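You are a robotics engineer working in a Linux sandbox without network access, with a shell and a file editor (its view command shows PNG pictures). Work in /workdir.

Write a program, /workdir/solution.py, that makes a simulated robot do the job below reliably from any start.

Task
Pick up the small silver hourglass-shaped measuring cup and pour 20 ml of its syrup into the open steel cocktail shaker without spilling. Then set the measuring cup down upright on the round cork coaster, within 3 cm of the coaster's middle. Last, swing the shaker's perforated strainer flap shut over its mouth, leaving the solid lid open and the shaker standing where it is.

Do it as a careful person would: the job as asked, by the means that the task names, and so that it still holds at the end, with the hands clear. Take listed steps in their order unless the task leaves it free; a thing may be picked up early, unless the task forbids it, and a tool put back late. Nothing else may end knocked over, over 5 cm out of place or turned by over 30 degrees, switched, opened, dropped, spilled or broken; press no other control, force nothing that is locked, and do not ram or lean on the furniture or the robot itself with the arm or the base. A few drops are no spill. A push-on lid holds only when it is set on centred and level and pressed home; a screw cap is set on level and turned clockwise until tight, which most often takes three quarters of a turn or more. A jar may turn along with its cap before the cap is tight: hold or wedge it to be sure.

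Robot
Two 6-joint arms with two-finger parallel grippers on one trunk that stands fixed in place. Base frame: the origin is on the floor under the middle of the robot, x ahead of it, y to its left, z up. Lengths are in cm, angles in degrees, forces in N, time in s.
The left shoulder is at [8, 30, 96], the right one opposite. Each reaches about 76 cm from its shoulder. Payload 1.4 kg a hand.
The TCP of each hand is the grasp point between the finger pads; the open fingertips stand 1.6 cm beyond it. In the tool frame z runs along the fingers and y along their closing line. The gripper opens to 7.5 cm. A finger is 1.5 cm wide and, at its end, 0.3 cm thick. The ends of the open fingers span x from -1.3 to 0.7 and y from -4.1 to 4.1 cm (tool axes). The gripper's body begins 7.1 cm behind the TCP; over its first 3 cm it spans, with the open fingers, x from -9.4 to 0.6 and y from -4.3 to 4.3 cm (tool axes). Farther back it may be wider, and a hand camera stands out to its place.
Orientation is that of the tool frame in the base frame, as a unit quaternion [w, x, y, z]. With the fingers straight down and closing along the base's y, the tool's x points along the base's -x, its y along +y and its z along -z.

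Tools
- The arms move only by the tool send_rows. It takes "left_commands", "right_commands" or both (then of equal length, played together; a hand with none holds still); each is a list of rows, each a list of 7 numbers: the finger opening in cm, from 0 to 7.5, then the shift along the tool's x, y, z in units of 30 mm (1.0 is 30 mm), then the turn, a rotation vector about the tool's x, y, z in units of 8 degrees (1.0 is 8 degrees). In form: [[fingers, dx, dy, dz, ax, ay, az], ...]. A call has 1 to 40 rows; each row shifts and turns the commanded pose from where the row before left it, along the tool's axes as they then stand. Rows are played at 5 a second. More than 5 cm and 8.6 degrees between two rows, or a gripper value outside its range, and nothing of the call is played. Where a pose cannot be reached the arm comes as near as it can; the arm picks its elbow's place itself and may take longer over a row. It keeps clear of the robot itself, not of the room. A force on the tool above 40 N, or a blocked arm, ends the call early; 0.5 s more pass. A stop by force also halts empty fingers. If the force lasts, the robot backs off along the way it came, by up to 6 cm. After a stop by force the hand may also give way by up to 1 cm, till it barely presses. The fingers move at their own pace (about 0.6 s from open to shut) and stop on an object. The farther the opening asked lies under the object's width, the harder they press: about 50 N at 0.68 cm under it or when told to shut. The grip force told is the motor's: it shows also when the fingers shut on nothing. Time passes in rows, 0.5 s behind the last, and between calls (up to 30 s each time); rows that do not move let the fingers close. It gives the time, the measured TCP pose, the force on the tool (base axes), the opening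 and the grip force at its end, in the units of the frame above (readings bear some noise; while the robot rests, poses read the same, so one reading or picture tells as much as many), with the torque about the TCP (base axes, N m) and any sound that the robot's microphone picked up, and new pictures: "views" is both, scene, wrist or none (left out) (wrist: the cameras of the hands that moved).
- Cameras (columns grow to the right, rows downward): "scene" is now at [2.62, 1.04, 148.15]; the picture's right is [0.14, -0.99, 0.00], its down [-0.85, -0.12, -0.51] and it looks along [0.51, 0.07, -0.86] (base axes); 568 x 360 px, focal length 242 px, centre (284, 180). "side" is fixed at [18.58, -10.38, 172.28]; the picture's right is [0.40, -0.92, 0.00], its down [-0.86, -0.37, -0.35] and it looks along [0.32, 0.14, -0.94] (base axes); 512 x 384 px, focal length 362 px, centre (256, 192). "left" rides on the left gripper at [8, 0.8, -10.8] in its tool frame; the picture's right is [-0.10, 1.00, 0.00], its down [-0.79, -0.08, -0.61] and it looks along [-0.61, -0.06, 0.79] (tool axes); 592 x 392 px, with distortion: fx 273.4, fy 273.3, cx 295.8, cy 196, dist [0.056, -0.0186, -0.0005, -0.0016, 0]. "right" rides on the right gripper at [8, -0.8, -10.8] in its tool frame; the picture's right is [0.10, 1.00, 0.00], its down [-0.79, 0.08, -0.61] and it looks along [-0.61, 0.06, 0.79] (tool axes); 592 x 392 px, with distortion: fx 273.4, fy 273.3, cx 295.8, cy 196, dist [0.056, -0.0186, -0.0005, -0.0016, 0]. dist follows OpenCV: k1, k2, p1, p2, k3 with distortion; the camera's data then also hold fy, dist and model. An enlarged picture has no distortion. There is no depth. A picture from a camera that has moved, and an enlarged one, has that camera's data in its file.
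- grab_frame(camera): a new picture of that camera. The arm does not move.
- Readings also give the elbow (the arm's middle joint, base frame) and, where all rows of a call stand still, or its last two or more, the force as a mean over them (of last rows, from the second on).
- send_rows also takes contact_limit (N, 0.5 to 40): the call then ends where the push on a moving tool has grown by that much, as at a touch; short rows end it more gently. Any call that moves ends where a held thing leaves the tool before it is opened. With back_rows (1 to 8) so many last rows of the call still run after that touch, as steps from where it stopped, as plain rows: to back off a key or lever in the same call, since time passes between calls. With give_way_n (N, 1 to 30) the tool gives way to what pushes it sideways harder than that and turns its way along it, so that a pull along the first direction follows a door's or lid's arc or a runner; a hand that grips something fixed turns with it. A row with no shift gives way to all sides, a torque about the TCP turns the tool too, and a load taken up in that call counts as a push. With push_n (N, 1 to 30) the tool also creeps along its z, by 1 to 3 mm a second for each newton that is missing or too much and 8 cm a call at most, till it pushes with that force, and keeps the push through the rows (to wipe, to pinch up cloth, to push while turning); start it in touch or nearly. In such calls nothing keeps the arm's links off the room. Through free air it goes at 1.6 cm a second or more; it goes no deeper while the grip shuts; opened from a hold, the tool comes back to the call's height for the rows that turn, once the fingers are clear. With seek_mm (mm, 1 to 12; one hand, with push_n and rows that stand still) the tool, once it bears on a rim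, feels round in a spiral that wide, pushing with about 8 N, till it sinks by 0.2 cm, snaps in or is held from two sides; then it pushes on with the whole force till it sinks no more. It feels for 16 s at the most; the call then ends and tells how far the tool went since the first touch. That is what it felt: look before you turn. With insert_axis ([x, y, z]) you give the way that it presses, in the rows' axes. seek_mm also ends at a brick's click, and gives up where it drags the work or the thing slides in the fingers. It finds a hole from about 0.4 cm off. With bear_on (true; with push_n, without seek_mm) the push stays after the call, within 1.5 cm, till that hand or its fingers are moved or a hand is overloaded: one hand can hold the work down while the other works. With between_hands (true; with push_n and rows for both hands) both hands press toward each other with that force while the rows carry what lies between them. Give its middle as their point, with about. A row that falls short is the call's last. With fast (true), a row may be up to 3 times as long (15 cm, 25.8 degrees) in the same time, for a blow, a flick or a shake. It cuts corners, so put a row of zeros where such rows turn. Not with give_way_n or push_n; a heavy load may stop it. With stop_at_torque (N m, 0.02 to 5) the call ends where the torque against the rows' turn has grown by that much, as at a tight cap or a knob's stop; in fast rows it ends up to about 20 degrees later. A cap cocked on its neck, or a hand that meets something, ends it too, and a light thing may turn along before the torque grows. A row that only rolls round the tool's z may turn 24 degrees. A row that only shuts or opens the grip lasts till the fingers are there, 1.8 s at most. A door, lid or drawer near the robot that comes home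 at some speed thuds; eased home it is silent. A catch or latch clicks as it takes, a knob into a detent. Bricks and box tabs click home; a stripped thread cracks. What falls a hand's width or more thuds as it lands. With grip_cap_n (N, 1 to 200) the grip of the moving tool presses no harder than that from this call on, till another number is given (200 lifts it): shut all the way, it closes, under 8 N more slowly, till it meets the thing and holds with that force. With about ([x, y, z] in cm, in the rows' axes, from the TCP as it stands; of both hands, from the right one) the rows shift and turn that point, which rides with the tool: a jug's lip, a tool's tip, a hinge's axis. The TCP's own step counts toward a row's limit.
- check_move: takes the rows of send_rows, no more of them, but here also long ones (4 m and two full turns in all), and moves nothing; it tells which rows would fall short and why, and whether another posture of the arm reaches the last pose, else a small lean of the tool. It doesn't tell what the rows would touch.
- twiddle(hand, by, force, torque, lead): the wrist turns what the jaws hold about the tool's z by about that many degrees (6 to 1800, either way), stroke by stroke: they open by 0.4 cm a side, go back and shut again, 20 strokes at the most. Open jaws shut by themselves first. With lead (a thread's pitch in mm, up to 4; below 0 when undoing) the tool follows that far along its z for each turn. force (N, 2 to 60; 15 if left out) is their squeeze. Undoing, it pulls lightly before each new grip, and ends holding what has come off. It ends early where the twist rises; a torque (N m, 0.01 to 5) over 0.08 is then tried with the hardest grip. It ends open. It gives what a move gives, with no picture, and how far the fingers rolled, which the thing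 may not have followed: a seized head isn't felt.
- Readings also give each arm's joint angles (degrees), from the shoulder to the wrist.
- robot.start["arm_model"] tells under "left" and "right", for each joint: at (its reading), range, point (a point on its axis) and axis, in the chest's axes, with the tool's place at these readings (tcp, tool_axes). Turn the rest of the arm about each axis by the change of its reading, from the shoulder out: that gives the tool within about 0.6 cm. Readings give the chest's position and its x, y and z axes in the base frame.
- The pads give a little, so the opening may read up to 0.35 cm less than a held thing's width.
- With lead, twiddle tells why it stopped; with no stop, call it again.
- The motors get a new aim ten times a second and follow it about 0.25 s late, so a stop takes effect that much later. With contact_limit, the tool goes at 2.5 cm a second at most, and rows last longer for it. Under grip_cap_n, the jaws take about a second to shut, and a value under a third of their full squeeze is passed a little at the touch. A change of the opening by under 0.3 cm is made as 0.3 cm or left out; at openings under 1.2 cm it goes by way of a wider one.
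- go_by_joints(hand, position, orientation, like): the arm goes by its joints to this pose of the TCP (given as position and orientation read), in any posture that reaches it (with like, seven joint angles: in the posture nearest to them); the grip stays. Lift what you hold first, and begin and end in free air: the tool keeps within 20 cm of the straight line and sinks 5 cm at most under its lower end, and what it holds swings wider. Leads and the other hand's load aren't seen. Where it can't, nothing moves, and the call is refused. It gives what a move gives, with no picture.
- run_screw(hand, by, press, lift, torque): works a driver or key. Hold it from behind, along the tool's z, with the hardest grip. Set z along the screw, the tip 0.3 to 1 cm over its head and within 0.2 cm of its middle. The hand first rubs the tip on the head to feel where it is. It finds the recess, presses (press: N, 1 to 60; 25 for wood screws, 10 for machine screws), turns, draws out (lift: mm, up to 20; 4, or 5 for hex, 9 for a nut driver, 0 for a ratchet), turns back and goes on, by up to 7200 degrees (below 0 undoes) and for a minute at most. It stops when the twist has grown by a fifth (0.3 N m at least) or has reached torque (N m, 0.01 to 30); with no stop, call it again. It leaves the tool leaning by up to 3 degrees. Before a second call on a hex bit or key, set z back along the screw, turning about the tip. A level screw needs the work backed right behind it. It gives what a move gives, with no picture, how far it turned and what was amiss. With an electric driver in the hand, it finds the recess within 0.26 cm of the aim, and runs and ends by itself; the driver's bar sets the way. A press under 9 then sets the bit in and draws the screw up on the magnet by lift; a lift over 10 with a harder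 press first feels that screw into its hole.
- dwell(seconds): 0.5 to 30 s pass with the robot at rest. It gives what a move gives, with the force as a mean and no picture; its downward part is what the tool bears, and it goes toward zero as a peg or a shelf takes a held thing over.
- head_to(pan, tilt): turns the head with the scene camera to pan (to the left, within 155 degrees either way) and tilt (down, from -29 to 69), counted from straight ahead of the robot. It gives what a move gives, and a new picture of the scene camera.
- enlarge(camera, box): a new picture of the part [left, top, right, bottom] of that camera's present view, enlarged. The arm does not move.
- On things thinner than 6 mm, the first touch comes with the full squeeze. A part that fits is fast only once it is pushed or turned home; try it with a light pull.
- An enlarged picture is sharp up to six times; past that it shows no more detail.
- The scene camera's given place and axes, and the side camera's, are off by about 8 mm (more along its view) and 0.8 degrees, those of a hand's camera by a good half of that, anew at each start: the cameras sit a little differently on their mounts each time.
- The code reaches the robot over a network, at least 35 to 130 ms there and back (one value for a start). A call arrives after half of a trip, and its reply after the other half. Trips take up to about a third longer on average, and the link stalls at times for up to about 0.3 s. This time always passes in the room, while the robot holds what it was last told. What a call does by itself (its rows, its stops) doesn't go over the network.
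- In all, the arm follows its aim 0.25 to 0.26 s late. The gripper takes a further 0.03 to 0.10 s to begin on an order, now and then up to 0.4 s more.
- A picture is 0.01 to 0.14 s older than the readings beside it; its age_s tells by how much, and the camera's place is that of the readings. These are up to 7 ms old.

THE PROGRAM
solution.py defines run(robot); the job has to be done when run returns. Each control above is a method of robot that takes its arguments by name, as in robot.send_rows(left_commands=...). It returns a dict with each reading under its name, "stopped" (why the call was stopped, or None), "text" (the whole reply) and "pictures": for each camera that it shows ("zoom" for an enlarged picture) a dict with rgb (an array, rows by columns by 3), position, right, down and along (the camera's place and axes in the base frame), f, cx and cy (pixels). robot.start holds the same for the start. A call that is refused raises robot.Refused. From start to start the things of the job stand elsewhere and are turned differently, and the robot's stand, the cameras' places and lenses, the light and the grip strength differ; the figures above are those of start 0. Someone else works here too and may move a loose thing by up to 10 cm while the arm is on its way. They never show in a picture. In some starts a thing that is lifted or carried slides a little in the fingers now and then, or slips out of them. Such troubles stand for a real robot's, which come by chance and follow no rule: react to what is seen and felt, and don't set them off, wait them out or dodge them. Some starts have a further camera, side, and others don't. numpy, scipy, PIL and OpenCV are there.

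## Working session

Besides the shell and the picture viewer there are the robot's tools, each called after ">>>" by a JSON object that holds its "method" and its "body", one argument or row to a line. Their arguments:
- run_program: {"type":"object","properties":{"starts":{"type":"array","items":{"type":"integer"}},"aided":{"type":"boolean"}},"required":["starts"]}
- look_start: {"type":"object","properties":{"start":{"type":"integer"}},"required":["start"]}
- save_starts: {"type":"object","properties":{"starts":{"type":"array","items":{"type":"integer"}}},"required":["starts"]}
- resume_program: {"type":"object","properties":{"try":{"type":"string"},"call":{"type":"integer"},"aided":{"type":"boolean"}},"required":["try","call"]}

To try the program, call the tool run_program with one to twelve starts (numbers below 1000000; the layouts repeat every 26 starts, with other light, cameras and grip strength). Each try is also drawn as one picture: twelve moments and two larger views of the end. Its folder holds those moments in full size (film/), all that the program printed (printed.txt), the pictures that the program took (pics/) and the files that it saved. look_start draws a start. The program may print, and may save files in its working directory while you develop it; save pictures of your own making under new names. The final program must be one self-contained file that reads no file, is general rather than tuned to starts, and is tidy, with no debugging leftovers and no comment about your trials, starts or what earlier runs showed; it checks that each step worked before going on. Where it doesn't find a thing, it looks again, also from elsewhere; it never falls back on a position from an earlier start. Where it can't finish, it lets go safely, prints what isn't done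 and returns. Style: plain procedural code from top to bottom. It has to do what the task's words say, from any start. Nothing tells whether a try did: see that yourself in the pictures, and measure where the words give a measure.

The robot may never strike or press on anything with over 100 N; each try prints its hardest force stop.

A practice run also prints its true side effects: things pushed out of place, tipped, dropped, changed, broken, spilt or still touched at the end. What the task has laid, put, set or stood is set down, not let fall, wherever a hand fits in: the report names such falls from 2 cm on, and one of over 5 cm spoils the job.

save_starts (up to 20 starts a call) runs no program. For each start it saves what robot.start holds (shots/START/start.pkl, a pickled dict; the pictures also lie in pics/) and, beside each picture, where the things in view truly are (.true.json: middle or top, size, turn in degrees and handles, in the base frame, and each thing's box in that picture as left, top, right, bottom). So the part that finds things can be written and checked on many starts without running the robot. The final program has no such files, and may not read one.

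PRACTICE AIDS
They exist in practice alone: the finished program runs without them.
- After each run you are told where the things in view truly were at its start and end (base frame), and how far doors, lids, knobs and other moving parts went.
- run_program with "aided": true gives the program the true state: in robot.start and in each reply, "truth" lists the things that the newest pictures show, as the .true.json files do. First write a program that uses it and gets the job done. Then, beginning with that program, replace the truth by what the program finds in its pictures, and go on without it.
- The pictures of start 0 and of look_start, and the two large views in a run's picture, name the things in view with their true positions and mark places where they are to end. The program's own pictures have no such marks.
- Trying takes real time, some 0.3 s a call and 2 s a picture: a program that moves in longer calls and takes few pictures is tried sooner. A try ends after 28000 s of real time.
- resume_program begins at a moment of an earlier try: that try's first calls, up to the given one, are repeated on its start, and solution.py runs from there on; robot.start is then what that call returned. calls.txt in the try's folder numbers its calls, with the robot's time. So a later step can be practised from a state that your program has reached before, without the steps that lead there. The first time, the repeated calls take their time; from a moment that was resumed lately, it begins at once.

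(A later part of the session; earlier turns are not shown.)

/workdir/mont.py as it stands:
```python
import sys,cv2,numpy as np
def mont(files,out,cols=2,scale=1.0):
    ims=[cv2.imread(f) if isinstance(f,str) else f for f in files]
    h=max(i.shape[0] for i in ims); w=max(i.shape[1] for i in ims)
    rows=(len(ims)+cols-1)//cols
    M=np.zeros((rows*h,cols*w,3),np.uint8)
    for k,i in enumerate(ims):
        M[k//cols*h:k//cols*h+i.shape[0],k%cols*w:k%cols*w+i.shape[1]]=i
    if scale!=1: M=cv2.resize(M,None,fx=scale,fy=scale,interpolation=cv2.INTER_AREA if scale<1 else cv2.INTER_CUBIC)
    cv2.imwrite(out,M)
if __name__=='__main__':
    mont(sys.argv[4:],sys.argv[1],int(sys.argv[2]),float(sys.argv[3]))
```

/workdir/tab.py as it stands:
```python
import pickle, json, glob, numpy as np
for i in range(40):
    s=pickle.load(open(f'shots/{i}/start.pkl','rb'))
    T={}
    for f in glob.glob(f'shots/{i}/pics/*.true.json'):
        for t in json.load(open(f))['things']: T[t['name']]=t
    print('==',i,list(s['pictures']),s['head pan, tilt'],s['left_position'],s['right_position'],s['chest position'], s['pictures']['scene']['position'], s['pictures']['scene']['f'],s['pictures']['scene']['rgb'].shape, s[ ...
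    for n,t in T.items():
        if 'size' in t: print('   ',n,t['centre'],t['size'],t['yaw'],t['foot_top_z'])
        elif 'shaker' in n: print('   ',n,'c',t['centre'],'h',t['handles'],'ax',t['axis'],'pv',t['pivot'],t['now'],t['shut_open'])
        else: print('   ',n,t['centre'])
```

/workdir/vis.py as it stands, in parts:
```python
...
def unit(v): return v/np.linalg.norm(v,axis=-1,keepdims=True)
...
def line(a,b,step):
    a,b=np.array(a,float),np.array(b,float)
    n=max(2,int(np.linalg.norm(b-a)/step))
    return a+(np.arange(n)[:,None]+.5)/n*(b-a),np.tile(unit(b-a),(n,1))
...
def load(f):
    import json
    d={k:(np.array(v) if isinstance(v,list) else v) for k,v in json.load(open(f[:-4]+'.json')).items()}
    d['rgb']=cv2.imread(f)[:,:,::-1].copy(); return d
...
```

View /workdir/start0/pics/000_scene.png

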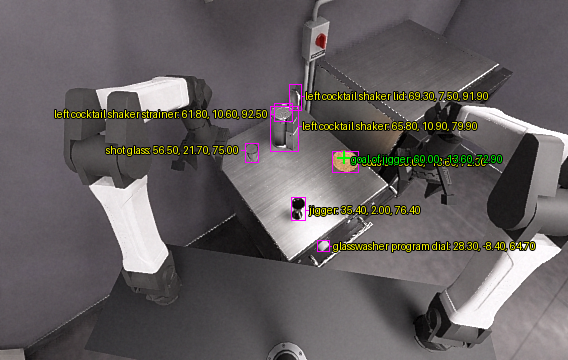

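```bash
cd /workdir && python3 tab.py | head -30; sed -n '/^def run/,$p' solution.py; ls runs runs/008_start3 runs/008_start3/film; tail -5 runs/008_start3/calls.txt; cat shots/0/pics/*scene.true.json | head -c 3000
```

```text
== 0 ['scene', 'right', 'left', 'side'] [8.2, 59.2] [39.81, 30.28, 88.55] [39.81, -29.87, 88.49] [-0.01, 0.01, 95.99] [  2.62   1.04 148.15] 242.1 (360, 568, 3) 273.4
    jigger [35.4, 2.0, 76.4] [4.4, 4.2, 8.8] 130.0 [72.0, 80.8]
    left cocktail shaker [65.8, 10.9, 79.9] [6.8, 10.0, 15.8] 162.0 [72.0, 87.8]
    coaster [60.0, -13.6, 72.3] [10.0, 10.0, 0.6] -119.0 [72.0, 72.6]
    left cocktail shaker strainer c [61.8, 10.6, 92.5] h [[60.6, 10.1, 96.3]] ax [0.38, -0.93, 0.0] pv [62.4, 10.8, 87.8] 102.0 [0.0, 104.0]
    shot glass [56.5, 21.7, 75.0] [5.0, 4.9, 6.0] 45.0 [72.0, 78.0]
    glasswasher start button [47.4, -26.2, 64.1]
    glasswasher program dial [28.3, -8.4, 64.7]
    left cocktail shaker lid c [69.3, 7.5, 91.9] h [[69.5, 7.2, 96.3]] ax [0.85, 0.53, 0.0] pv [68.5, 8.8, 87.8] 102.1 [0.0, 104.0]
== 1 ['scene', 'right', 'left', 'side'] [8.0, 49.3] [39.62, 30.27, 88.73] [39.72, -30.18, 88.45] [-0.01, 0.02, 96.0] [  3.76   1.18 149.51] 213.2 (360, 568, 3) 273.4
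    jigger [35.4, 13.3, 76.4] [4.4, 4.2, 8.8] 33.0 [72.0, 80.8]
    left cocktail shaker [73.3, 1.4, 79.9] [6.8, 10.0, 15.8] -121.0 [72.0, 87.8]
    coaster [51.7, -6.6, 72.3] [10.0, 10.0, 0.6] 110.0 [72.0, 72.6]
    left cocktail shaker strainer c [72.7, -2.6, 92.5] h [[72.9, -3.8, 96.3]] ax [0.99, 0.15, 0.0] pv [72.6, -2.0, 87.8] 102.0 [0.0, 104.0]
    shot glass [55.9, 22.3, 75.0] [5.0, 4.9, 6.0] 45.0 [72.0, 78.0]
    glasswasher start button [47.4, -26.2, 64.1]
    glasswasher program dial [28.3, -8.4, 64.7]
== 2 ['scene', 'right', 'left', 'side'] [-5.2, 51.7] [39.93, 29.77, 88.46] [39.8, -30.24, 88.45] [0.02, -0.0, 96.0] [  3.56  -0.74 149.17] 283.3 (360, 568, 3) 273.4
    jigger [33.4, -5.1, 76.4] [4.4, 4.2, 8.8] 42.0 [72.0, 80.8]
    left cocktail shaker [65.0, -4.3, 79.9] [6.8, 10.0, 15.8] 174.0 [72.0, 87.8]
    coaster [45.1, 2.0, 72.3] [10.0, 10.0, 0.6] -18.0 [72.0, 72.6]
    left cocktail shaker strainer c [61.1, -5.5, 92.5] h [[60.1, -6.2, 96.3]] ax [0.56, -0.83, 0.0] pv [61.6, -5.1, 87.8] 102.0 [0.0, 104.0]
    shot glass [53.1, 25.1, 75.0] [5.0, 4.9, 6.0] 45.0 [72.0, 78.0]
    glasswasher start button [50.9, -29.7, 64.1]
    glasswasher program dial [31.9, -12.0, 64.7]
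    left cocktail shaker lid c [69.2, -6.9, 91.9] h [[69.4, -7.2, 96.3]] ax [0.72, 0.69, 0.0] pv [68.0, -5.8, 87.8] 102.1 [0.0, 104.0]
== 3 ['scene', 'right', 'left', 'side'] [11.5, 62.7] [39.79, 29.96, 88.52] [39.66, -30.15, 88.42] [-0.01, 0.01, 96.01] [  2.1    1.36 147.72] 261.3 (360, 568, 3) 273.4
    jigger [36.1, -0.4, 76.4] [4.4, 4.2, 8.8] -168.0 [72.0, 80.8]
    left cocktail shaker [58.5, 4.3, 79.9] [6.8, 10.0, 15.8] -135.0 [72.0, 87.8]
    coaster [59.1, -15.3, 72.3] [10.0, 10.0, 0.6] 88.0 [72.0, 72.6]
def run(robot):
    A=setup(robot,'left')
    J=np.array(truth(robot.start,'jigger')['centre'])-[0,0,4.4]
    S,sig=shaker(robot.start)
    hp=robot.head_to(pan=5,tilt=52)['pictures']['scene']; sp=robot.start['pictures']['side']
    zoom(robot,'scene',hp,J+6*UP,30); zoom(robot,'side',sp,J+6*UP,32)
    yaw=np.degrees(np.arctan2(J[1]-30,J[0]-6)); d=tool(yaw,0)[:,2]
    A.go(J-8*d+[0,0,18],tool(yaw,50))
    p,Q=grasp(A,J,yaw,30,4.6,-.3,force=30)
    pj,Fj=inhand(A,p,Q)
    A.go(A.p+[0,0,20],A.R,step=1.5,still=2)
    see_jigger(A,A.mp()+A.mR()@pj,A.mR()@Fj,.6,.8); print(truth(A.last,'jigger'))
    psi,beta=-90,-65
    L=S-1.0*dirn(psi)+11*UP; off=np.zeros(3)
    for al in (0,10,10,20,25,30,35,40,45,50,55,60):
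        p,F=pour_frame(L,al,psi,beta)
        hp_,hR=hand_for(p+off,F,pj,Fj)
        r=A.go(hp_,hR,step=1.5,turn=1.5)
        z=zoom(robot,'scene',hp,S+6*UP,40); t=truth(z,'jigger')
        if al>=20: 
            zoom(robot,'side',sp,S+6*UP,60); z=robot.dwell(seconds=3); print(z.get('sound'), z['text'][-100:] if al==40 else '')
        if t:
            e=np.array(t['centre'])-(p+4.4*F[:,2]); print(al,'tilt read',np.degrees(np.arccos((A.mR()@Fj)[2,2])).round(1),t['tilt'],e.round(2))
            if al<=10: off-=e
    see_jigger(A,A.mp()+A.mR()@pj,A.mR()@Fj,.6,.8)
    p,F=pour_frame(L,0,psi,beta)
    A.go(*hand_for(p+off,F,pj,Fj),turn=4)
    pickle.dump((A.p,A.R,pj,Fj,A.m),open('state.pkl','wb'))
    A.go(*hand_for(J+20*UP+off,rv([0,0,yaw]),pj,Fj))
    A.go(*hand_for(J+off+1*UP,rv([0,0,yaw]),pj,Fj))
    for i in range(3):
        r=A.go(A.p-.5*UP,A.R,still=2,views='wrist');print(truth(r,'jigger'))
    A.go(A.p,A.R,g=7.5,still=4)
    A.go(A.p-8*d+3*UP,A.R); A.go([30,30,95],tool(0,70))
    zoom(robot,'scene',hp,J+6*UP,30); zoom(robot,'side',sp,J+6*UP,32); zoom(robot,'side',sp,S-4*UP,40)
runs:
003_start22
003_start3
004_start0
004_start1
004_start11
004_start5
004_start7
004_start8
005_start4
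006_start4
007_start4
008_start3

runs/008_start3:
calls.txt
film
film.png
fit01.png
fit02.png
fit03.png
fit04.png
fit05.png
fit06.png
pics
printed.txt
solution.py
state.pkl

runs/008_start3/film:
00_0s.png
01_2s.png
02_16s.png
03_22s.png
04_29s.png
05_40s.png
06_45s.png
07_55s.png
08_60s.png
09_69s.png
10_80s.png
11_85s.png
66 83.1 s send_rows
67 84.5 s send_rows
68 84.6 s enlarge
69 84.7 s enlarge
70 84.7 s enlarge
{"time_s": 0.0, "things": [{"name": "jigger", "centre": [35.4, 2.0, 76.4], "size": [4.4, 4.2, 8.8], "yaw": 130.0, "tilt": 0, "foot_top_z": [72.0, 80.8], "box": [291, 197, 305, 220]}, {"name": "left cocktail shaker", "centre": [65.8, 10.9, 79.9], "size": [6.8, 10.0, 15.8], "yaw": 162.0, "tilt": 0, "foot_top_z": [72.0, 87.8], "box": [270, 106, 298, 151]}, {"name": "coaster", "centre": [60.0, -13.6, 72.3], "size": [10.0, 10.0, 0.6], "yaw": -119.0, "tilt": 0, "foot_top_z": [72.0, 72.6], "box": [332, 151, 358, 172]}, {"name": "left cocktail shaker strainer", "centre": [61.8, 10.6, 92.5], "handles": [[60.6, 10.1, 96.3]], "moves": "turns", "axis": [0.38, -0.93, 0.0], "pivot": [62.4, 10.8, 87.8], "now": 102.0, "shut_open": [0.0, 104.0], "box": [274, 103, 292, 121]}, {"name": "shot glass", "centre": [56.5, 21.7, 75.0], "size": [5.0, 4.9, 6.0], "yaw": 45.0, "tilt": 0, "foot_top_z": [72.0, 78.0], "box": [245, 143, 258, 162]}, {"name": "glasswasher start button", "centre": [47.4, -26.2, 64.1], "handles": [[47.2, -26.3, 64.1]], "moves": "slides", "axis": [0.71, 0.71, 0.0], "now": -0.0, "shut_open": [0.0, 0.2]}, {"name": "glasswasher program dial", "centre": [28.3, -8.4, 64.7], "handles": [[28.2, -8.6, 64.7]], "moves": "turns", "axis": [0.71, 0.71, 0.0], "pivot": [29.1, -7.6, 64.7], "now": 0.0, "shut_open": [0.0, 240.0], "box": [317, 240, 329, 251]}, {"name": "left cocktail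 shaker lid", "centre": [69.3, 7.5, 91.9], "handles": [[69.5, 7.2, 96.3]], "moves": "turns", "axis": [0.85, 0.53, 0.0], "pivot": [68.5, 8.8, 87.8], "now": 102.1, "shut_open": [0.0, 104.0], "box": [289, 84, 301, 110]}]}Traceback (most recent call last):
  File "/workdir/tab.py", line 7, in <module>
    print('==',i,list(s['pictures']),s['head pan, tilt'],s['left_position'],s['right_position'],s['chest position'], s['pictures']['scene']['position'], s['pictures']['scene']['f'],s['pictures']['scene']['rgb'].shape, s['pictures']['left']['f'])
    ~~~~~^^^^^^^^^^^^^^^^^^^^^^^^^^^^^^^^^^^^^^^^^^^^^^^^^^^^^^^^^^^^^^^^^^^^^^^^^^^^^^^^^^^^^^^^^^^^^^^^^^^^^^^^^^^^^^^^^^^^^^^^^^^^^^^^^^^^^^^^^^^^^^^^^^^^^^^^^^^^^^^^^^^^^^^^^^^^^^^^^^^^^^^^^^^^^^^^^^^^^^^^^^^^^^^^^^^^^^^^^^^^^^^^^^^^^^^^^^^^
BrokenPipeError: [Errno 32] Broken pipe
```

View /workdir/runs/008_start3/film.png

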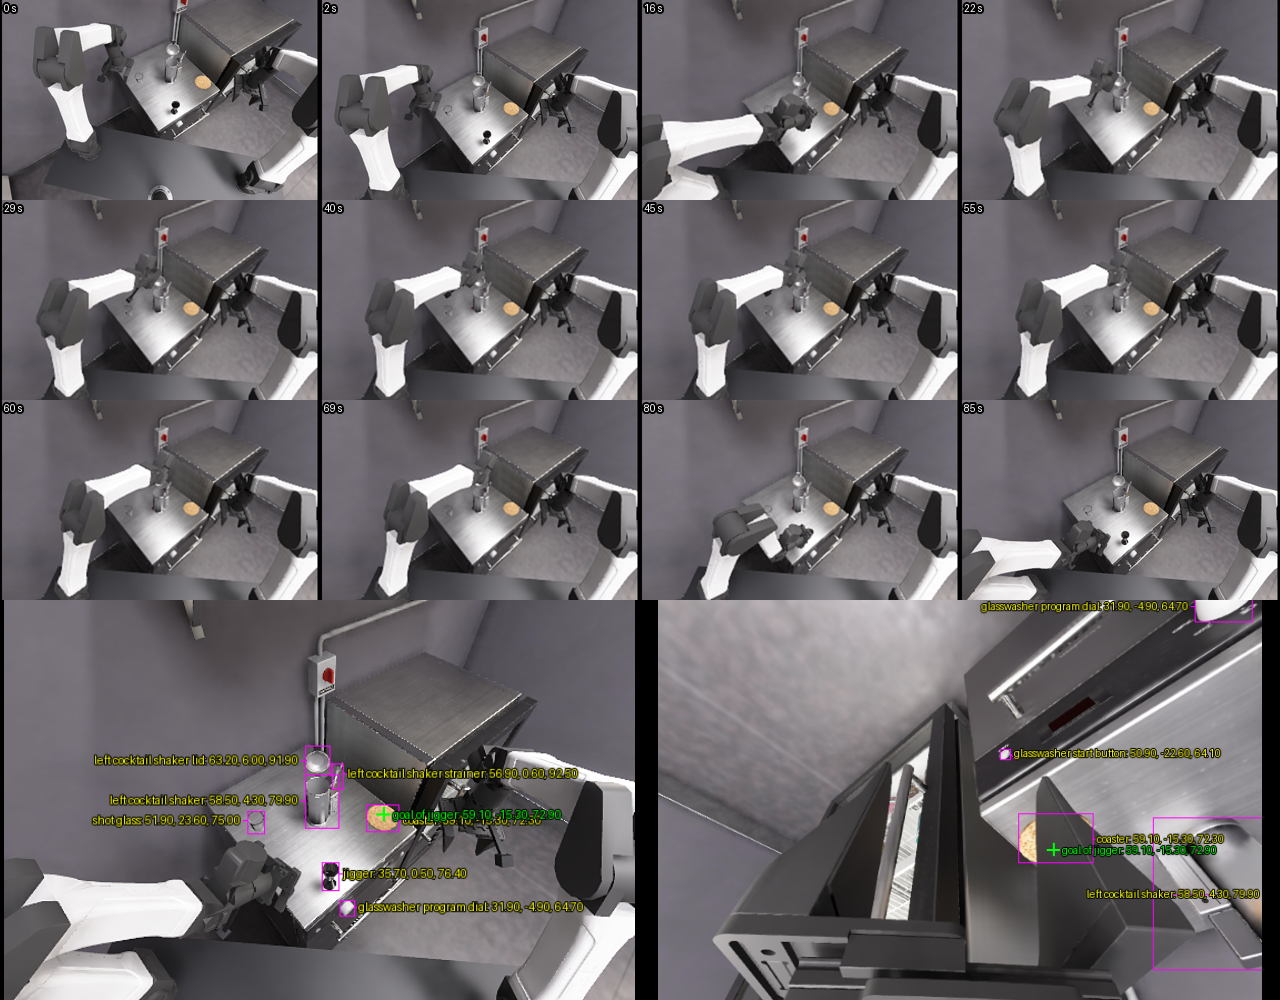

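```bash
cd /workdir && cat > layouts.py <<'E'
import json,numpy as np,glob
def dirn(a): return np.array([np.cos(np.radians(a)),np.sin(np.radians(a)),0])
def lay(i):
    T={}
    for f in glob.glob(f'shots/{i}/pics/*.true.json'):
        for t in json.load(open(f))['things']: T[t['name']]=t
    t=T['left cocktail shaker']
    S=np.array(t['centre'])*[1,1,0]-1.55*dirn(t['yaw']+90)+[0,0,87.8]
    g=T.get('shot glass')
    return dict(J=np.array(T['jigger']['centre'])-[0,0,4.4],S=S,sig=(t['yaw']+40+180)%360-180,C=np.array(T['coaster']['centre'])+[0,0,.3],G=None if g is None else np.array(g['centre'])-[0,0,3],T=T)
if __name__=='__main__':
    for i in range(40):
        L=lay(i); b=L['T'].get('glasswasher start button'); d=L['T'].get('glasswasher program dial')
        print(i,'J',L['J'][:2].round(),'S',L['S'][:2].round(),'sig',L['sig'],'C',L['C'][:2].round(),'G',None if L['G'] is None else L['G'][:2].round(),'dial',d and np.round(d['centre'][:2]))
E
python3 layouts.py; cat runs/008_start3/printed.txt | cut -c1-220 | tail -45
```

```text
0 J [35.  2.] S [66. 12.] sig -158.0 C [ 60. -14.] G [56. 22.] dial [28. -8.]
1 J [35. 13.] S [72.  2.] sig -81.0 C [52. -7.] G [56. 22.] dial [28. -8.]
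2 J [33. -5.] S [65. -3.] sig -146.0 C [45.  2.] G [53. 25.] dial [ 32. -12.]
3 J [36. -0.] S [57.  5.] sig -95.0 C [ 59. -15.] G [52. 24.] dial [32. -5.]
4 J [46.  3.] S [65.  9.] sig -129.0 C [ 56. -10.] G [51. 28.] dial [28. -8.]
5 J [34.  1.] S [44. 15.] sig 9.0 C [ 54. -11.] G [52. 24.] dial [32. -5.]
6 J [46. 26.] S [64. -9.] sig -62.0 C [37. -4.] G [70. 14.] dial [29. 19.]
7 J [30. -2.] S [46.  2.] sig -11.0 C [ 53. -16.] G [51. 22.] dial [28. -8.]
8 J [35.  5.] S [71.  5.] sig 41.0 C [ 56. -14.] G [65. 29.] dial [ 32. -12.]
9 J [42. -5.] S [63. 10.] sig -157.0 C [ 63. -11.] G [57. 21.] dial [28. -8.]
10 J [42. 11.] S [61. 17.] sig -120.0 C [36. -4.] G [50. 28.] dial [28. -8.]
11 J [46.  2.] S [68.  9.] sig 82.0 C [67. -8.] G [62. 26.] dial [ 32. -12.]
12 J [40.  5.] S [55. 11.] sig -71.0 C [ 52. -16.] G [51. 27.] dial [28. -8.]
13 J [41. 11.] S [70.  2.] sig 59.0 C [42. -2.] G [54. 25.] dial [32. -5.]
14 J [39.  2.] S [63.  9.] sig -68.0 C [55.  0.] G [58. 30.] dial [28. -8.]
15 J [44. 10.] S [65. 12.] sig 22.0 C [67. -7.] G [58. 23.] dial [35. -8.]
16 J [37.  4.] S [75. 12.] sig 38.0 C [64.  4.] G [59. 30.] dial [32. -5.]
17 J [52. 15.] S [59.  6.] sig -128.0 C [ 50. -12.] G [62. 34.] dial [32. -5.]
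18 J [28.  4.] S [45. -4.] sig -72.0 C [ 57. -17.] G [48. 19.] dial [28. -8.]
19 J [38. 12.] S [57. 14.] sig 105.0 C [ 58. -16.] G [60. 25.] dial [32. -5.]
20 J [42. 15.] S [72. 10.] sig 177.0 C [51. -4.] G [59. 19.] dial [28. -8.]
21 J [32.  2.] S [46.  3.] sig 23.0 C [ 54. -23.] G [54. 19.] dial [ 32. -12.]
22 J [40.  7.] S [51. -1.] sig 20.0 C [ 54. -16.] G [51. 27.] dial [28. -8.]
23 J [46.  1.] S [72.  8.] sig 19.0 C [ 53. -11.] G [61. 17.] dial [28. -8.]
24 J [40. -2.] S [70. -4.] sig -61.0 C [ 59. -17.] G [59.  5.] dial [ 28. -23.]
25 J [49. 24.] S [57. 15.] sig -135.0 C [63. -7.] G [60. 32.] dial [28. -8.]
26 J [35.  2.] S [66. 12.] sig -158.0 C [ 60. -14.] G [56. 22.] dial [28. -8.]
27 J [35. 13.] S [72.  2.] sig -81.0 C [52. -7.] G [56. 22.] dial [28. -8.]
28 J [33. -5.] S [65. -3.] sig -146.0 C [45.  2.] G [53. 25.] dial [ 32. -12.]
29 J [36. -0.] S [57.  5.] sig -95.0 C [ 59. -15.] G [52. 24.] dial [32. -5.]
30 J [46.  3.] S [65.  9.] sig -129.0 C [ 56. -10.] G [51. 28.] dial [28. -8.]
31 J [34.  1.] S [44. 15.] sig 9.0 C [ 54. -11.] G [52. 24.] dial [32. -5.]
32 J [46. 26.] S [64. -9.] sig -62.0 C [37. -4.] G [70. 14.] dial [29. 19.]
33 J [30. -2.] S [46.  2.] sig -11.0 C [ 53. -16.] G [51. 22.] dial [28. -8.]
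34 J [35.  5.] S [71.  5.] sig 41.0 C [ 56. -14.] G [65. 29.] dial [ 32. -12.]
35 J [42. -5.] S [63. 10.] sig -157.0 C [ 63. -11.] G [57. 21.] dial [28. -8.]
36 J [42. 11.] S [61. 17.] sig -120.0 C [36. -4.] G [50. 28.] dial [28. -8.]
37 J [46.  2.] S [68.  9.] sig 82.0 C [67. -8.] G [62. 26.] dial [ 32. -12.]
38 J [40.  5.] S [55. 11.] sig -71.0 C [ 52. -16.] G [51. 27.] dial [28. -8.]
39 J [41. 11.] S [70.  2.] sig 59.0 C [42. -2.] G [54. 25.] dial [32. -5.]
10 tilt read 10.6 24 [ 0.3   0.7  -0.74]
go [56.7  9.5 96.1] err [-0.48  0.39 -1.47] [ 1.   1.6 -0.1] q [23.9, 24.8, 0.0, 97.8, 2.2, 94.2, -9.4] F [2.0, 0.7, -2.7] w 2.26 25.6 None
10 tilt read 11.1 25 [-0.    0.1  -0.54]
go [56.8 10.1 97.2] err [-0.28  0.36 -0.32] [0.1 1.  0. ] q [25.6, 24.9, 0.0, 91.3, 10.9, 100.6, -15.4] F [-5.4, 4.3, -2.2] w 2.26 25.8 None
None 
20 tilt read 20.2 32 [0.2  0.06 1.29]
go [56.8 10.4 97.6] err [-0.34  0.28 -0.16] [-0.1  0.8  0.3] q [26.7, 25.5, 0.0, 89.0, 14.0, 104.1, -18.1] F [-8.3, 4.1, -2.1] w 2.26 25.5 None
None 
25 tilt read 24.9 36 [ 0.1  -0.02  1.47]
go [56.8 10.7 97.9] err [-0.3   0.34 -0.08] [-0.   0.7  0.1] q [27.5, 26.4, 0.0, 86.7, 16.8, 107.5, -21.4] F [-6.3, 4.2, -2.5] w 2.24 31.8 None
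None 
30 tilt read 30.0 41 [0.2  0.02 1.53]
go [56.8 11.  98.3] err [-0.21  0.24 -0.16] [-0.2  0.4  0.2] q [28.5, 27.6, 0.0, 84.3, 19.1, 111.0, -24.2] F [-4.3, 3.3, -2.5] w 2.24 31.9 None
None 
35 tilt read 34.8 46 [0.2  0.   1.46]
go [56.8 11.2 98.8] err [-0.17  0.21 -0.1 ] [-0.4  0.7  0.1] q [29.4, 28.8, 0.0, 81.6, 22.1, 114.3, -27.0] F [-4.7, 3.1, -1.5] w 2.24 31.8 None
None , 96.01]
chest axes: [[1.0, 0.0, 0.0], [0.0, 1.0, 0.0], [0.0, 0.0, 1.0]]
head pan, tilt: [4.9, 52.1]
40 tilt read 39.6 50 [0.2  0.01 1.58]
go [56.8 11.4 99.2] err [-0.3   0.23 -0.1 ] [-0.5  0.5 -0. ] q [30.4, 29.6, 0.0, 80.0, 23.7, 118.0, -29.9] F [-5.8, 2.9, -2.0] w 2.24 31.8 None
None 
45 tilt read 44.5 55 [0.2  0.06 1.58]
go [56.8 11.6 99.7] err [-0.18  0.15 -0.05] [-0.6  0.8 -0.3] q [31.3, 31.2, 0.0, 77.1, 26.5, 121.2, -32.7] F [-4.8, 4.1, -2.1] w 2.22 31.7 None
None 
50 tilt read 49.4 60 [ 0.2  -0.06  1.67]
go [ 56.8  11.7 100.1] err [-0.18  0.16  0.01] [-0.6  0.6  0. ] q [32.2, 32.6, 0.0, 74.9, 28.2, 125.0, -35.4] F [-3.5, 2.8, -1.5] w 2.22 31.8 None
None 
55 tilt read 54.4 64 [ 0.3  -0.04  1.75]
go [ 56.8  11.8 100.6] err [-0.1   0.2  -0.06] [-0.8  0.5  0.1] q [33.1, 34.2, 0.0, 72.6, 29.9, 128.8, -38.1] F [-5.1, 4.9, -1.4] w 2.22 30.9 None
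None 
60 tilt read 59.2 69 [0.3  0.11 1.72]
  jig [56.93 15.08 98.67] [  0.5 -49.4] 0.3 in tool [3.05 0.06 2.01] [-0.877  0.008 -0.48 ]
go [56.8  8.5 96.1] err [-0.29  0.03 -1.1 ] [1.2 1.6 0. ] q [22.8, 24.4, 0.0, 100.0, -3.4, 88.7, -2.2] F [5.9, -3.5, 0.7] w 2.22 31.2 None
go [35.5 -0.3 98.1] err [ 0.14 -0.04 -0.24] [ 0.6  0.4 -0.1] q [46.1, -4.2, 0.0, 128.2, -4.2, 91.1, -0.4] F [3.0, -1.1, -1.9] w 2.22 30.6 None
go [35.5 -0.3 79.1] err [-0.05 -0.06  0.08] [0.6 0.4 0.1] q [46.5, 30.4, 0.0, 144.3, -55.1, 91.5, -0.1] F [-1.5, 2.5, 3.5] w 2.22 30.9 None
go [35.5 -0.3 78.6] err [-0.1  -0.01  0.06] [0.6 0.4 0.1] q [46.5, 31.6, 0.0, 144.3, -56.1, 91.6, -0.1] F [0.4, -0.1, 2.0] w 2.22 31.1 None
{'name': 'jigger', 'centre': [36.6, -0.8, 78.5], 'size': [4.4, 4.2, 8.8], 'yaw': -168.0, 'tilt': 17, 'foot_top_z': [73.4, 83.5]}
go [35.5 -0.3 78.1] err [-0.14  0.07  0.04] [0.7 0.5 0.1] q [46.5, 32.9, 0.0, 144.4, -57.3, 91.5, -0.1] F [-0.3, -0.4, 2.7] w 2.22 31.2 None
{'name': 'jigger', 'centre': [36.6, -0.7, 78.0], 'size': [4.4, 4.2, 8.8], 'yaw': -168.0, 'tilt': 17, 'foot_top_z': [72.9, 83.0]}
go [35.5 -0.3 77.6] err [-0.19  0.11  0.05] [0.9 0.6 0. ] q [46.5, 34.2, 0.0, 144.4, -58.6, 91.6, -0.1] F [-0.4, 0.5, 1.9] w 2.22 31.1 None
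{'name': 'jigger', 'centre': [36.5, -0.7, 77.5], 'size': [4.4, 4.2, 8.8], 'yaw': -168.0, 'tilt': 17, 'foot_top_z': [72.4, 82.5]}
go [35.5 -0.3 77.6] err [-0.15  0.08  0.12] [0.6 0.4 0.1] q [46.5, 34.2, 0.0, 144.3, -58.8, 91.6, -0.1] F [-0.1, 0.2, 2.3] w 7.46 0.0 None
go [29.9  5.4 80.6] err [-0.1   0.03 -0.33] [ 0.7  0.7 -0.2] q [46.7, 19.5, 0.0, 163.3, -62.9, 91.6, 0.0] F [1.4, -2.7, -6.5] w 7.46 0.0 None
go [30. 30. 95.] err [ -0.48 -17.72 -10.61] [-10.8 -27.8 -32.1] q [37.0, -11.0, 0.0, 162.2, -20.6, 91.1, 4.1] F [0.6, -2.8, -4.1] w 7.46 0.1 None
```

```bash
cd /workdir && python3 -c "
import pickle
s=pickle.load(open('shots/0/start.pkl','rb'))
m=s['arm_model']
for h in m:
    print(h)
    if isinstance(m[h],dict):
        for k,v in m[h].items():
            if isinstance(v,list) and v and isinstance(v[0],dict):
                for j in v: print('   ',j)
            else: print(' ',k,v)
    else: print(m[h])
print([k for k in s])
"
```

```text
left
  at [-0.42, 26.68, 0.0, 93.17, 59.88, 90.05, -0.31]
  range [[-148.0, 173.0], [-88.0, 118.0], [0.0, 0.0], [2.0, 175.0], [-88.0, 88.0], [2.0, 178.0], [-118.0, 118.0]]
  point [[6.0, 30.0, -4.09], [8.0, 30.01, 0.0], [8.0, 30.01, 0.0], [19.85, 30.1, 23.59], [44.09, 30.28, 16.6], [48.07, 30.31, 9.22], [44.14, 30.28, 5.67]]
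  axis [[0.0, 0.0, -1.0], [-0.0074, 1.0, 0.0], [0.0, 0.0, 0.0], [-0.0074, 1.0, 0.0], [-0.0074, 1.0, 0.0], [1.0, 0.0074, 0.0047], [-0.0047, -0.0009, 1.0]]
  slides [False, False, False, False, False, False, False]
  tcp [39.8, 30.29, -7.45]
  tool_axes [[-1.0, -0.002, -0.0047], [-0.002, 1.0, 0.0009], [0.0047, 0.0009, -1.0]]
right
  at [0.08, 26.72, 0.0, 93.26, 59.74, 89.65, -0.36]
  range [[-148.0, 173.0], [-88.0, 118.0], [0.0, 0.0], [2.0, 175.0], [-88.0, 88.0], [2.0, 178.0], [-118.0, 118.0]]
  point [[6.0, -30.0, -4.09], [8.0, -29.99, 0.0], [8.0, -29.99, 0.0], [19.87, -29.98, 23.58], [44.09, -29.94, 16.53], [48.08, -29.94, 9.15], [44.14, -29.92, 5.6]]
  axis [[0.0, 0.0, 1.0], [-0.0015, 1.0, 0.0], [0.0, 0.0, 0.0], [-0.0015, 1.0, 0.0], [-0.0015, 1.0, 0.0], [-1.0, -0.0015, -0.0048], [0.0048, 0.0061, -1.0]]
  slides [False, False, False, False, False, False, False]
  tcp [39.8, -29.88, -7.52]
  tool_axes [[-1.0, -0.0077, -0.0048], [-0.0078, 1.0, 0.006], [0.0048, 0.0061, -1.0]]
['stopped', 'text', 'time', 'left_position', 'left_orientation', 'left_contact_force', 'left_wrist_torque', 'left_gripper_width', 'left_finger_force', 'left_joint angles', 'left_elbow', 'right_position', 'right_orientation', 'right_contact_force', 'right_wrist_torque', 'right_gripper_width', 'right_finger_force', 'right_joint angles', 'right_elbow', 'chest position', 'chest axes', 'head pan, tilt', 'pictures', 'arm_model']
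```

```bash
cd /workdir && cat t5.py; ls runs/004_start0/pics | head -20; python3 - <<'E'
import cv2,numpy as np
from vis import *
a=load('shots/0/pics/000_side.png'); 
import glob
print(glob.glob('runs/004_start0/pics/*scene.png'))
b=load(sorted(glob.glob('runs/004_start0/pics/*scene.png'))[-1])
def g(p,s=2):
    im=cv2.resize((255*(p['rgb'][:,:,::-1]/255.)**.7).astype(np.uint8),None,fx=s,fy=s,interpolation=cv2.INTER_CUBIC)
    for x in range(0,im.shape[1]//s,50): cv2.putText(im,str(x),(x*s,10),0,.35,(0,255,255)); cv2.line(im,(x*s,0),(x*s,6),(0,255,255))
    for y in range(0,im.shape[0]//s,50): cv2.putText(im,str(y),(0,y*s),0,.35,(0,255,255)); cv2.line(im,(0,y*s),(6,y*s),(0,255,255))
    return im
cv2.imwrite('v/room_a.png',g(a)); cv2.imwrite('v/room_b.png',g(b))
E
```

```text
from vis import *
from mont import mont
import pickle
def crop(im,x0,y0,w,h,s=4,st=20):
    c=cv2.resize(im[y0:y0+h,x0:x0+w],None,fx=s,fy=s,interpolation=cv2.INTER_CUBIC)
    for x in range(-(-x0//st)*st,x0+w,st):
        cv2.putText(c,str(x),(int((x-x0)*s)-10,12),0,.4,(0,200,0))
        for y in range(-(-y0//st)*st,y0+h,st):
            cv2.circle(c,(int((x-x0+.5)*s),int((y-y0+.5)*s)),1,(0,255,0),-1)
    for y in range(-(-y0//st)*st,y0+h,st):
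        cv2.putText(c,str(y),(2,int((y-y0)*s)+8),0,.4,(0,200,0))
    return c
if __name__=='__main__':
    D=pickle.load(open('runs/006_start4/data.pkl','rb'))
    g=lambda i:(255*(D[i][0]['pictures']['left']['rgb'][:,:,::-1]/255.)**.55).astype(np.uint8)
    cv2.imwrite('v/a.png',np.vstack([crop(g(0),90,150,440,200),crop(g(3),90,150,440,200)]))
000_left.json
000_left.png
000_right.json
000_right.png
000_scene.json
000_scene.png
000_side.json
000_side.png
001_scene.json
001_scene.png
002_zoom.json
002_zoom.png
003_zoom.json
003_zoom.png
004_zoom.json
004_zoom.png
['runs/004_start0/pics/001_scene.png', 'runs/004_start0/pics/000_scene.png']
```

View /workdir/v/room_a.png

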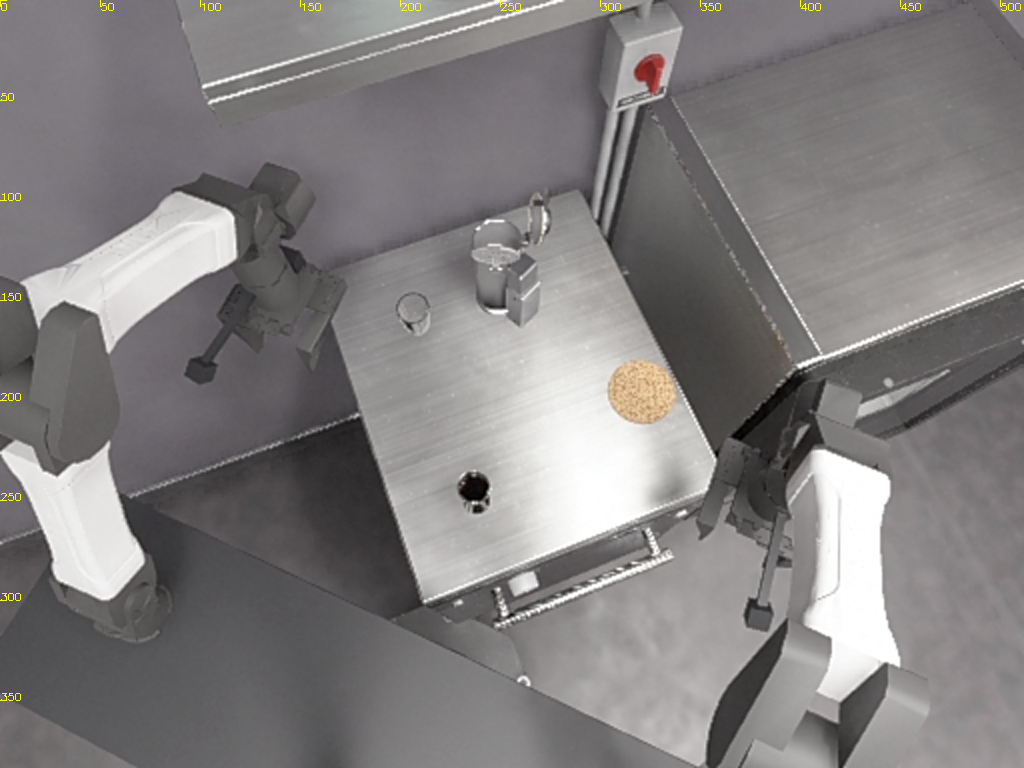

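View /workdir/v/room_b.png

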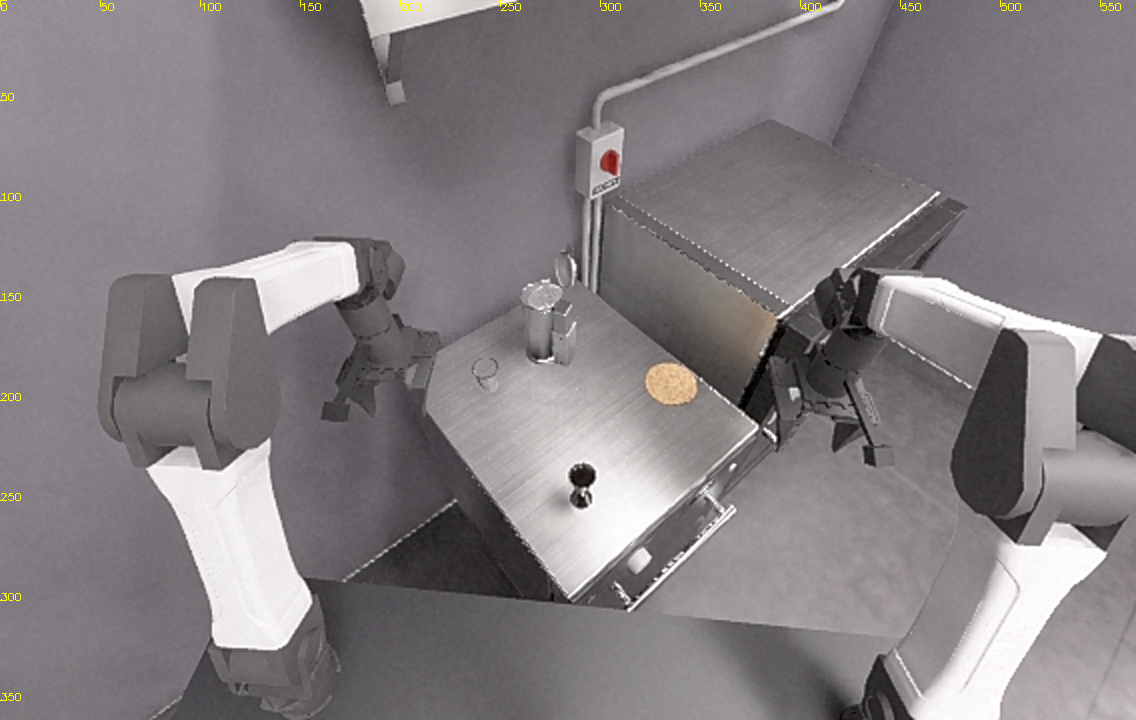

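```bash
cd /workdir && python3 - <<'E'
from vis import *
import glob
a=load('shots/0/pics/000_side.png'); b=load('runs/004_start0/pics/000_scene.png')
def ray(p,u): return unit(p['along']+p['right']*(u[0]/2-p['cx'])/p['f']+p['down']*(u[1]/2-p['cy'])/p['f'])
def tri(u,v):
    A=0;B=0
    for p,w in((a,u),(b,v)):
        d=ray(p,w);M=np.eye(3)-np.outer(d,d);A=A+M;B=B+M@p['position']
    return np.linalg.solve(A,B).round(1)
def on(p,u,z):
    d=ray(p,u);return (p['position']+d*(z-p['position'][2])/d[2]).round(1)
print('top front-left',tri((424,602),(570,598)),on(a,(424,602),72))
print('top front-right',on(a,(728,478),72),on(b,(759,426),72))
print('top back-right',on(a,(578,190),72)); print('back-left',on(a,(312,272),72))
print('cooler front-left top',tri((800,368),(778,318)),'back-left',tri((650,112),(606,206)))
print('switch bottom-left',tri((612,110),(593,199)),'top',tri((620,35),(590,140)))
print('shelf corner',tri((208,104),(374,38)))
print('deck',tri((160,507),(305,578)),[on(b,u,z) for z in(88,) for u in((305,578),(570,602),(895,637))],on(a,(160,507),88),on(a,(680,768),88))
E
```

```text
top front-left [15.8  4.3 44.7] [20.3  3.1 72. ]
top front-right [ 52.5 -28.9  72. ] [ 39.3 -26.3  72. ]
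top back-right [89.1  8.4 72. ]
back-left [58.1 41.2 72. ]
cooler front-left top [ 87.4 -42.1  42.6] back-left [173.8  10.6  -1.5]
switch bottom-left [141.6  14.5  30. ] top [141.7  16.1  52.7]
shelf corner [ 46.2  26.  126.6]
deck [  13.7  130.9 -101.3] [array([ 5.1, 31.7, 88. ]), array([ 7. ,  1.5, 88. ]), array([  8.7, -33.7,  88. ])] [17.3 34.  88. ] [ 15.7 -30.6  88. ]
```

```bash
cd /workdir && python3 - <<'E'
from vis import *
import glob
a=load('shots/0/pics/000_side.png'); b=load('runs/004_start0/pics/001_scene.png')
def ray(p,u): return unit(p['along']+p['right']*(u[0]/2-p['cx'])/p['f']+p['down']*(u[1]/2-p['cy'])/p['f'])
def tri(u,v):
    A=0;B=0
    for p,w in((a,u),(b,v)):
        d=ray(p,w);M=np.eye(3)-np.outer(d,d);A=A+M;B=B+M@p['position']
    return np.linalg.solve(A,B).round(1)
def on(p,u,z):
    d=ray(p,u);return (p['position']+d*(z-p['position'][2])/d[2]).round(1)
print('top front-left',tri((424,602),(570,598)),on(a,(424,602),72))
print('top front-right',on(a,(728,478),72),on(b,(759,426),72))
print('top back-right',on(a,(578,190),72)); print('back-left',on(a,(312,272),72))
print('cooler front-left top',tri((800,368),(778,318)),'back-left',tri((650,112),(606,206)))
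print('switch bottom-left',tri((612,110),(593,199)),'top',tri((620,35),(590,140)))
print('shelf corner',tri((208,104),(374,38)))
print('deck',[on(b,u,z) for z in(88,) for u in((305,578),(570,602),(895,637))],on(a,(160,507),88),on(a,(680,768),88))
E
```

```text
top front-left [19.9  2.5 72. ] [20.3  3.1 72. ]
top front-right [ 52.5 -28.9  72. ] [ 51.2 -30.   72. ]
top back-right [89.1  8.4 72. ]
back-left [58.1 41.2 72. ]
cooler front-left top [ 64.9 -30.6  86.4] back-left [96.6  0.9 85.5]
switch bottom-left [87.2  4.1 93.8] top [ 88.4   5.1 105. ]
shelf corner [ 40.1  18.2 136.9]
deck [array([15.5, 33.1, 88. ]), array([15.7,  1.6, 88. ]), array([ 15.4, -34.5,  88. ])] [17.3 34.  88. ] [ 15.7 -30.6  88. ]
```

```bash
cd /workdir && python3 mont.py v/m.png 3 0.75 shots/{6,24,16,23,18,17}/pics/000_scene.png; cat mont.py
```

```text
import sys,cv2,numpy as np
def mont(files,out,cols=2,scale=1.0):
    ims=[cv2.imread(f) if isinstance(f,str) else f for f in files]
    h=max(i.shape[0] for i in ims); w=max(i.shape[1] for i in ims)
    rows=(len(ims)+cols-1)//cols
    M=np.zeros((rows*h,cols*w,3),np.uint8)
    for k,i in enumerate(ims):
        M[k//cols*h:k//cols*h+i.shape[0],k%cols*w:k%cols*w+i.shape[1]]=i
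    if scale!=1: M=cv2.resize(M,None,fx=scale,fy=scale,interpolation=cv2.INTER_AREA if scale<1 else cv2.INTER_CUBIC)
    cv2.imwrite(out,M)
if __name__=='__main__':
    mont(sys.argv[4:],sys.argv[1],int(sys.argv[2]),float(sys.argv[3]))
```

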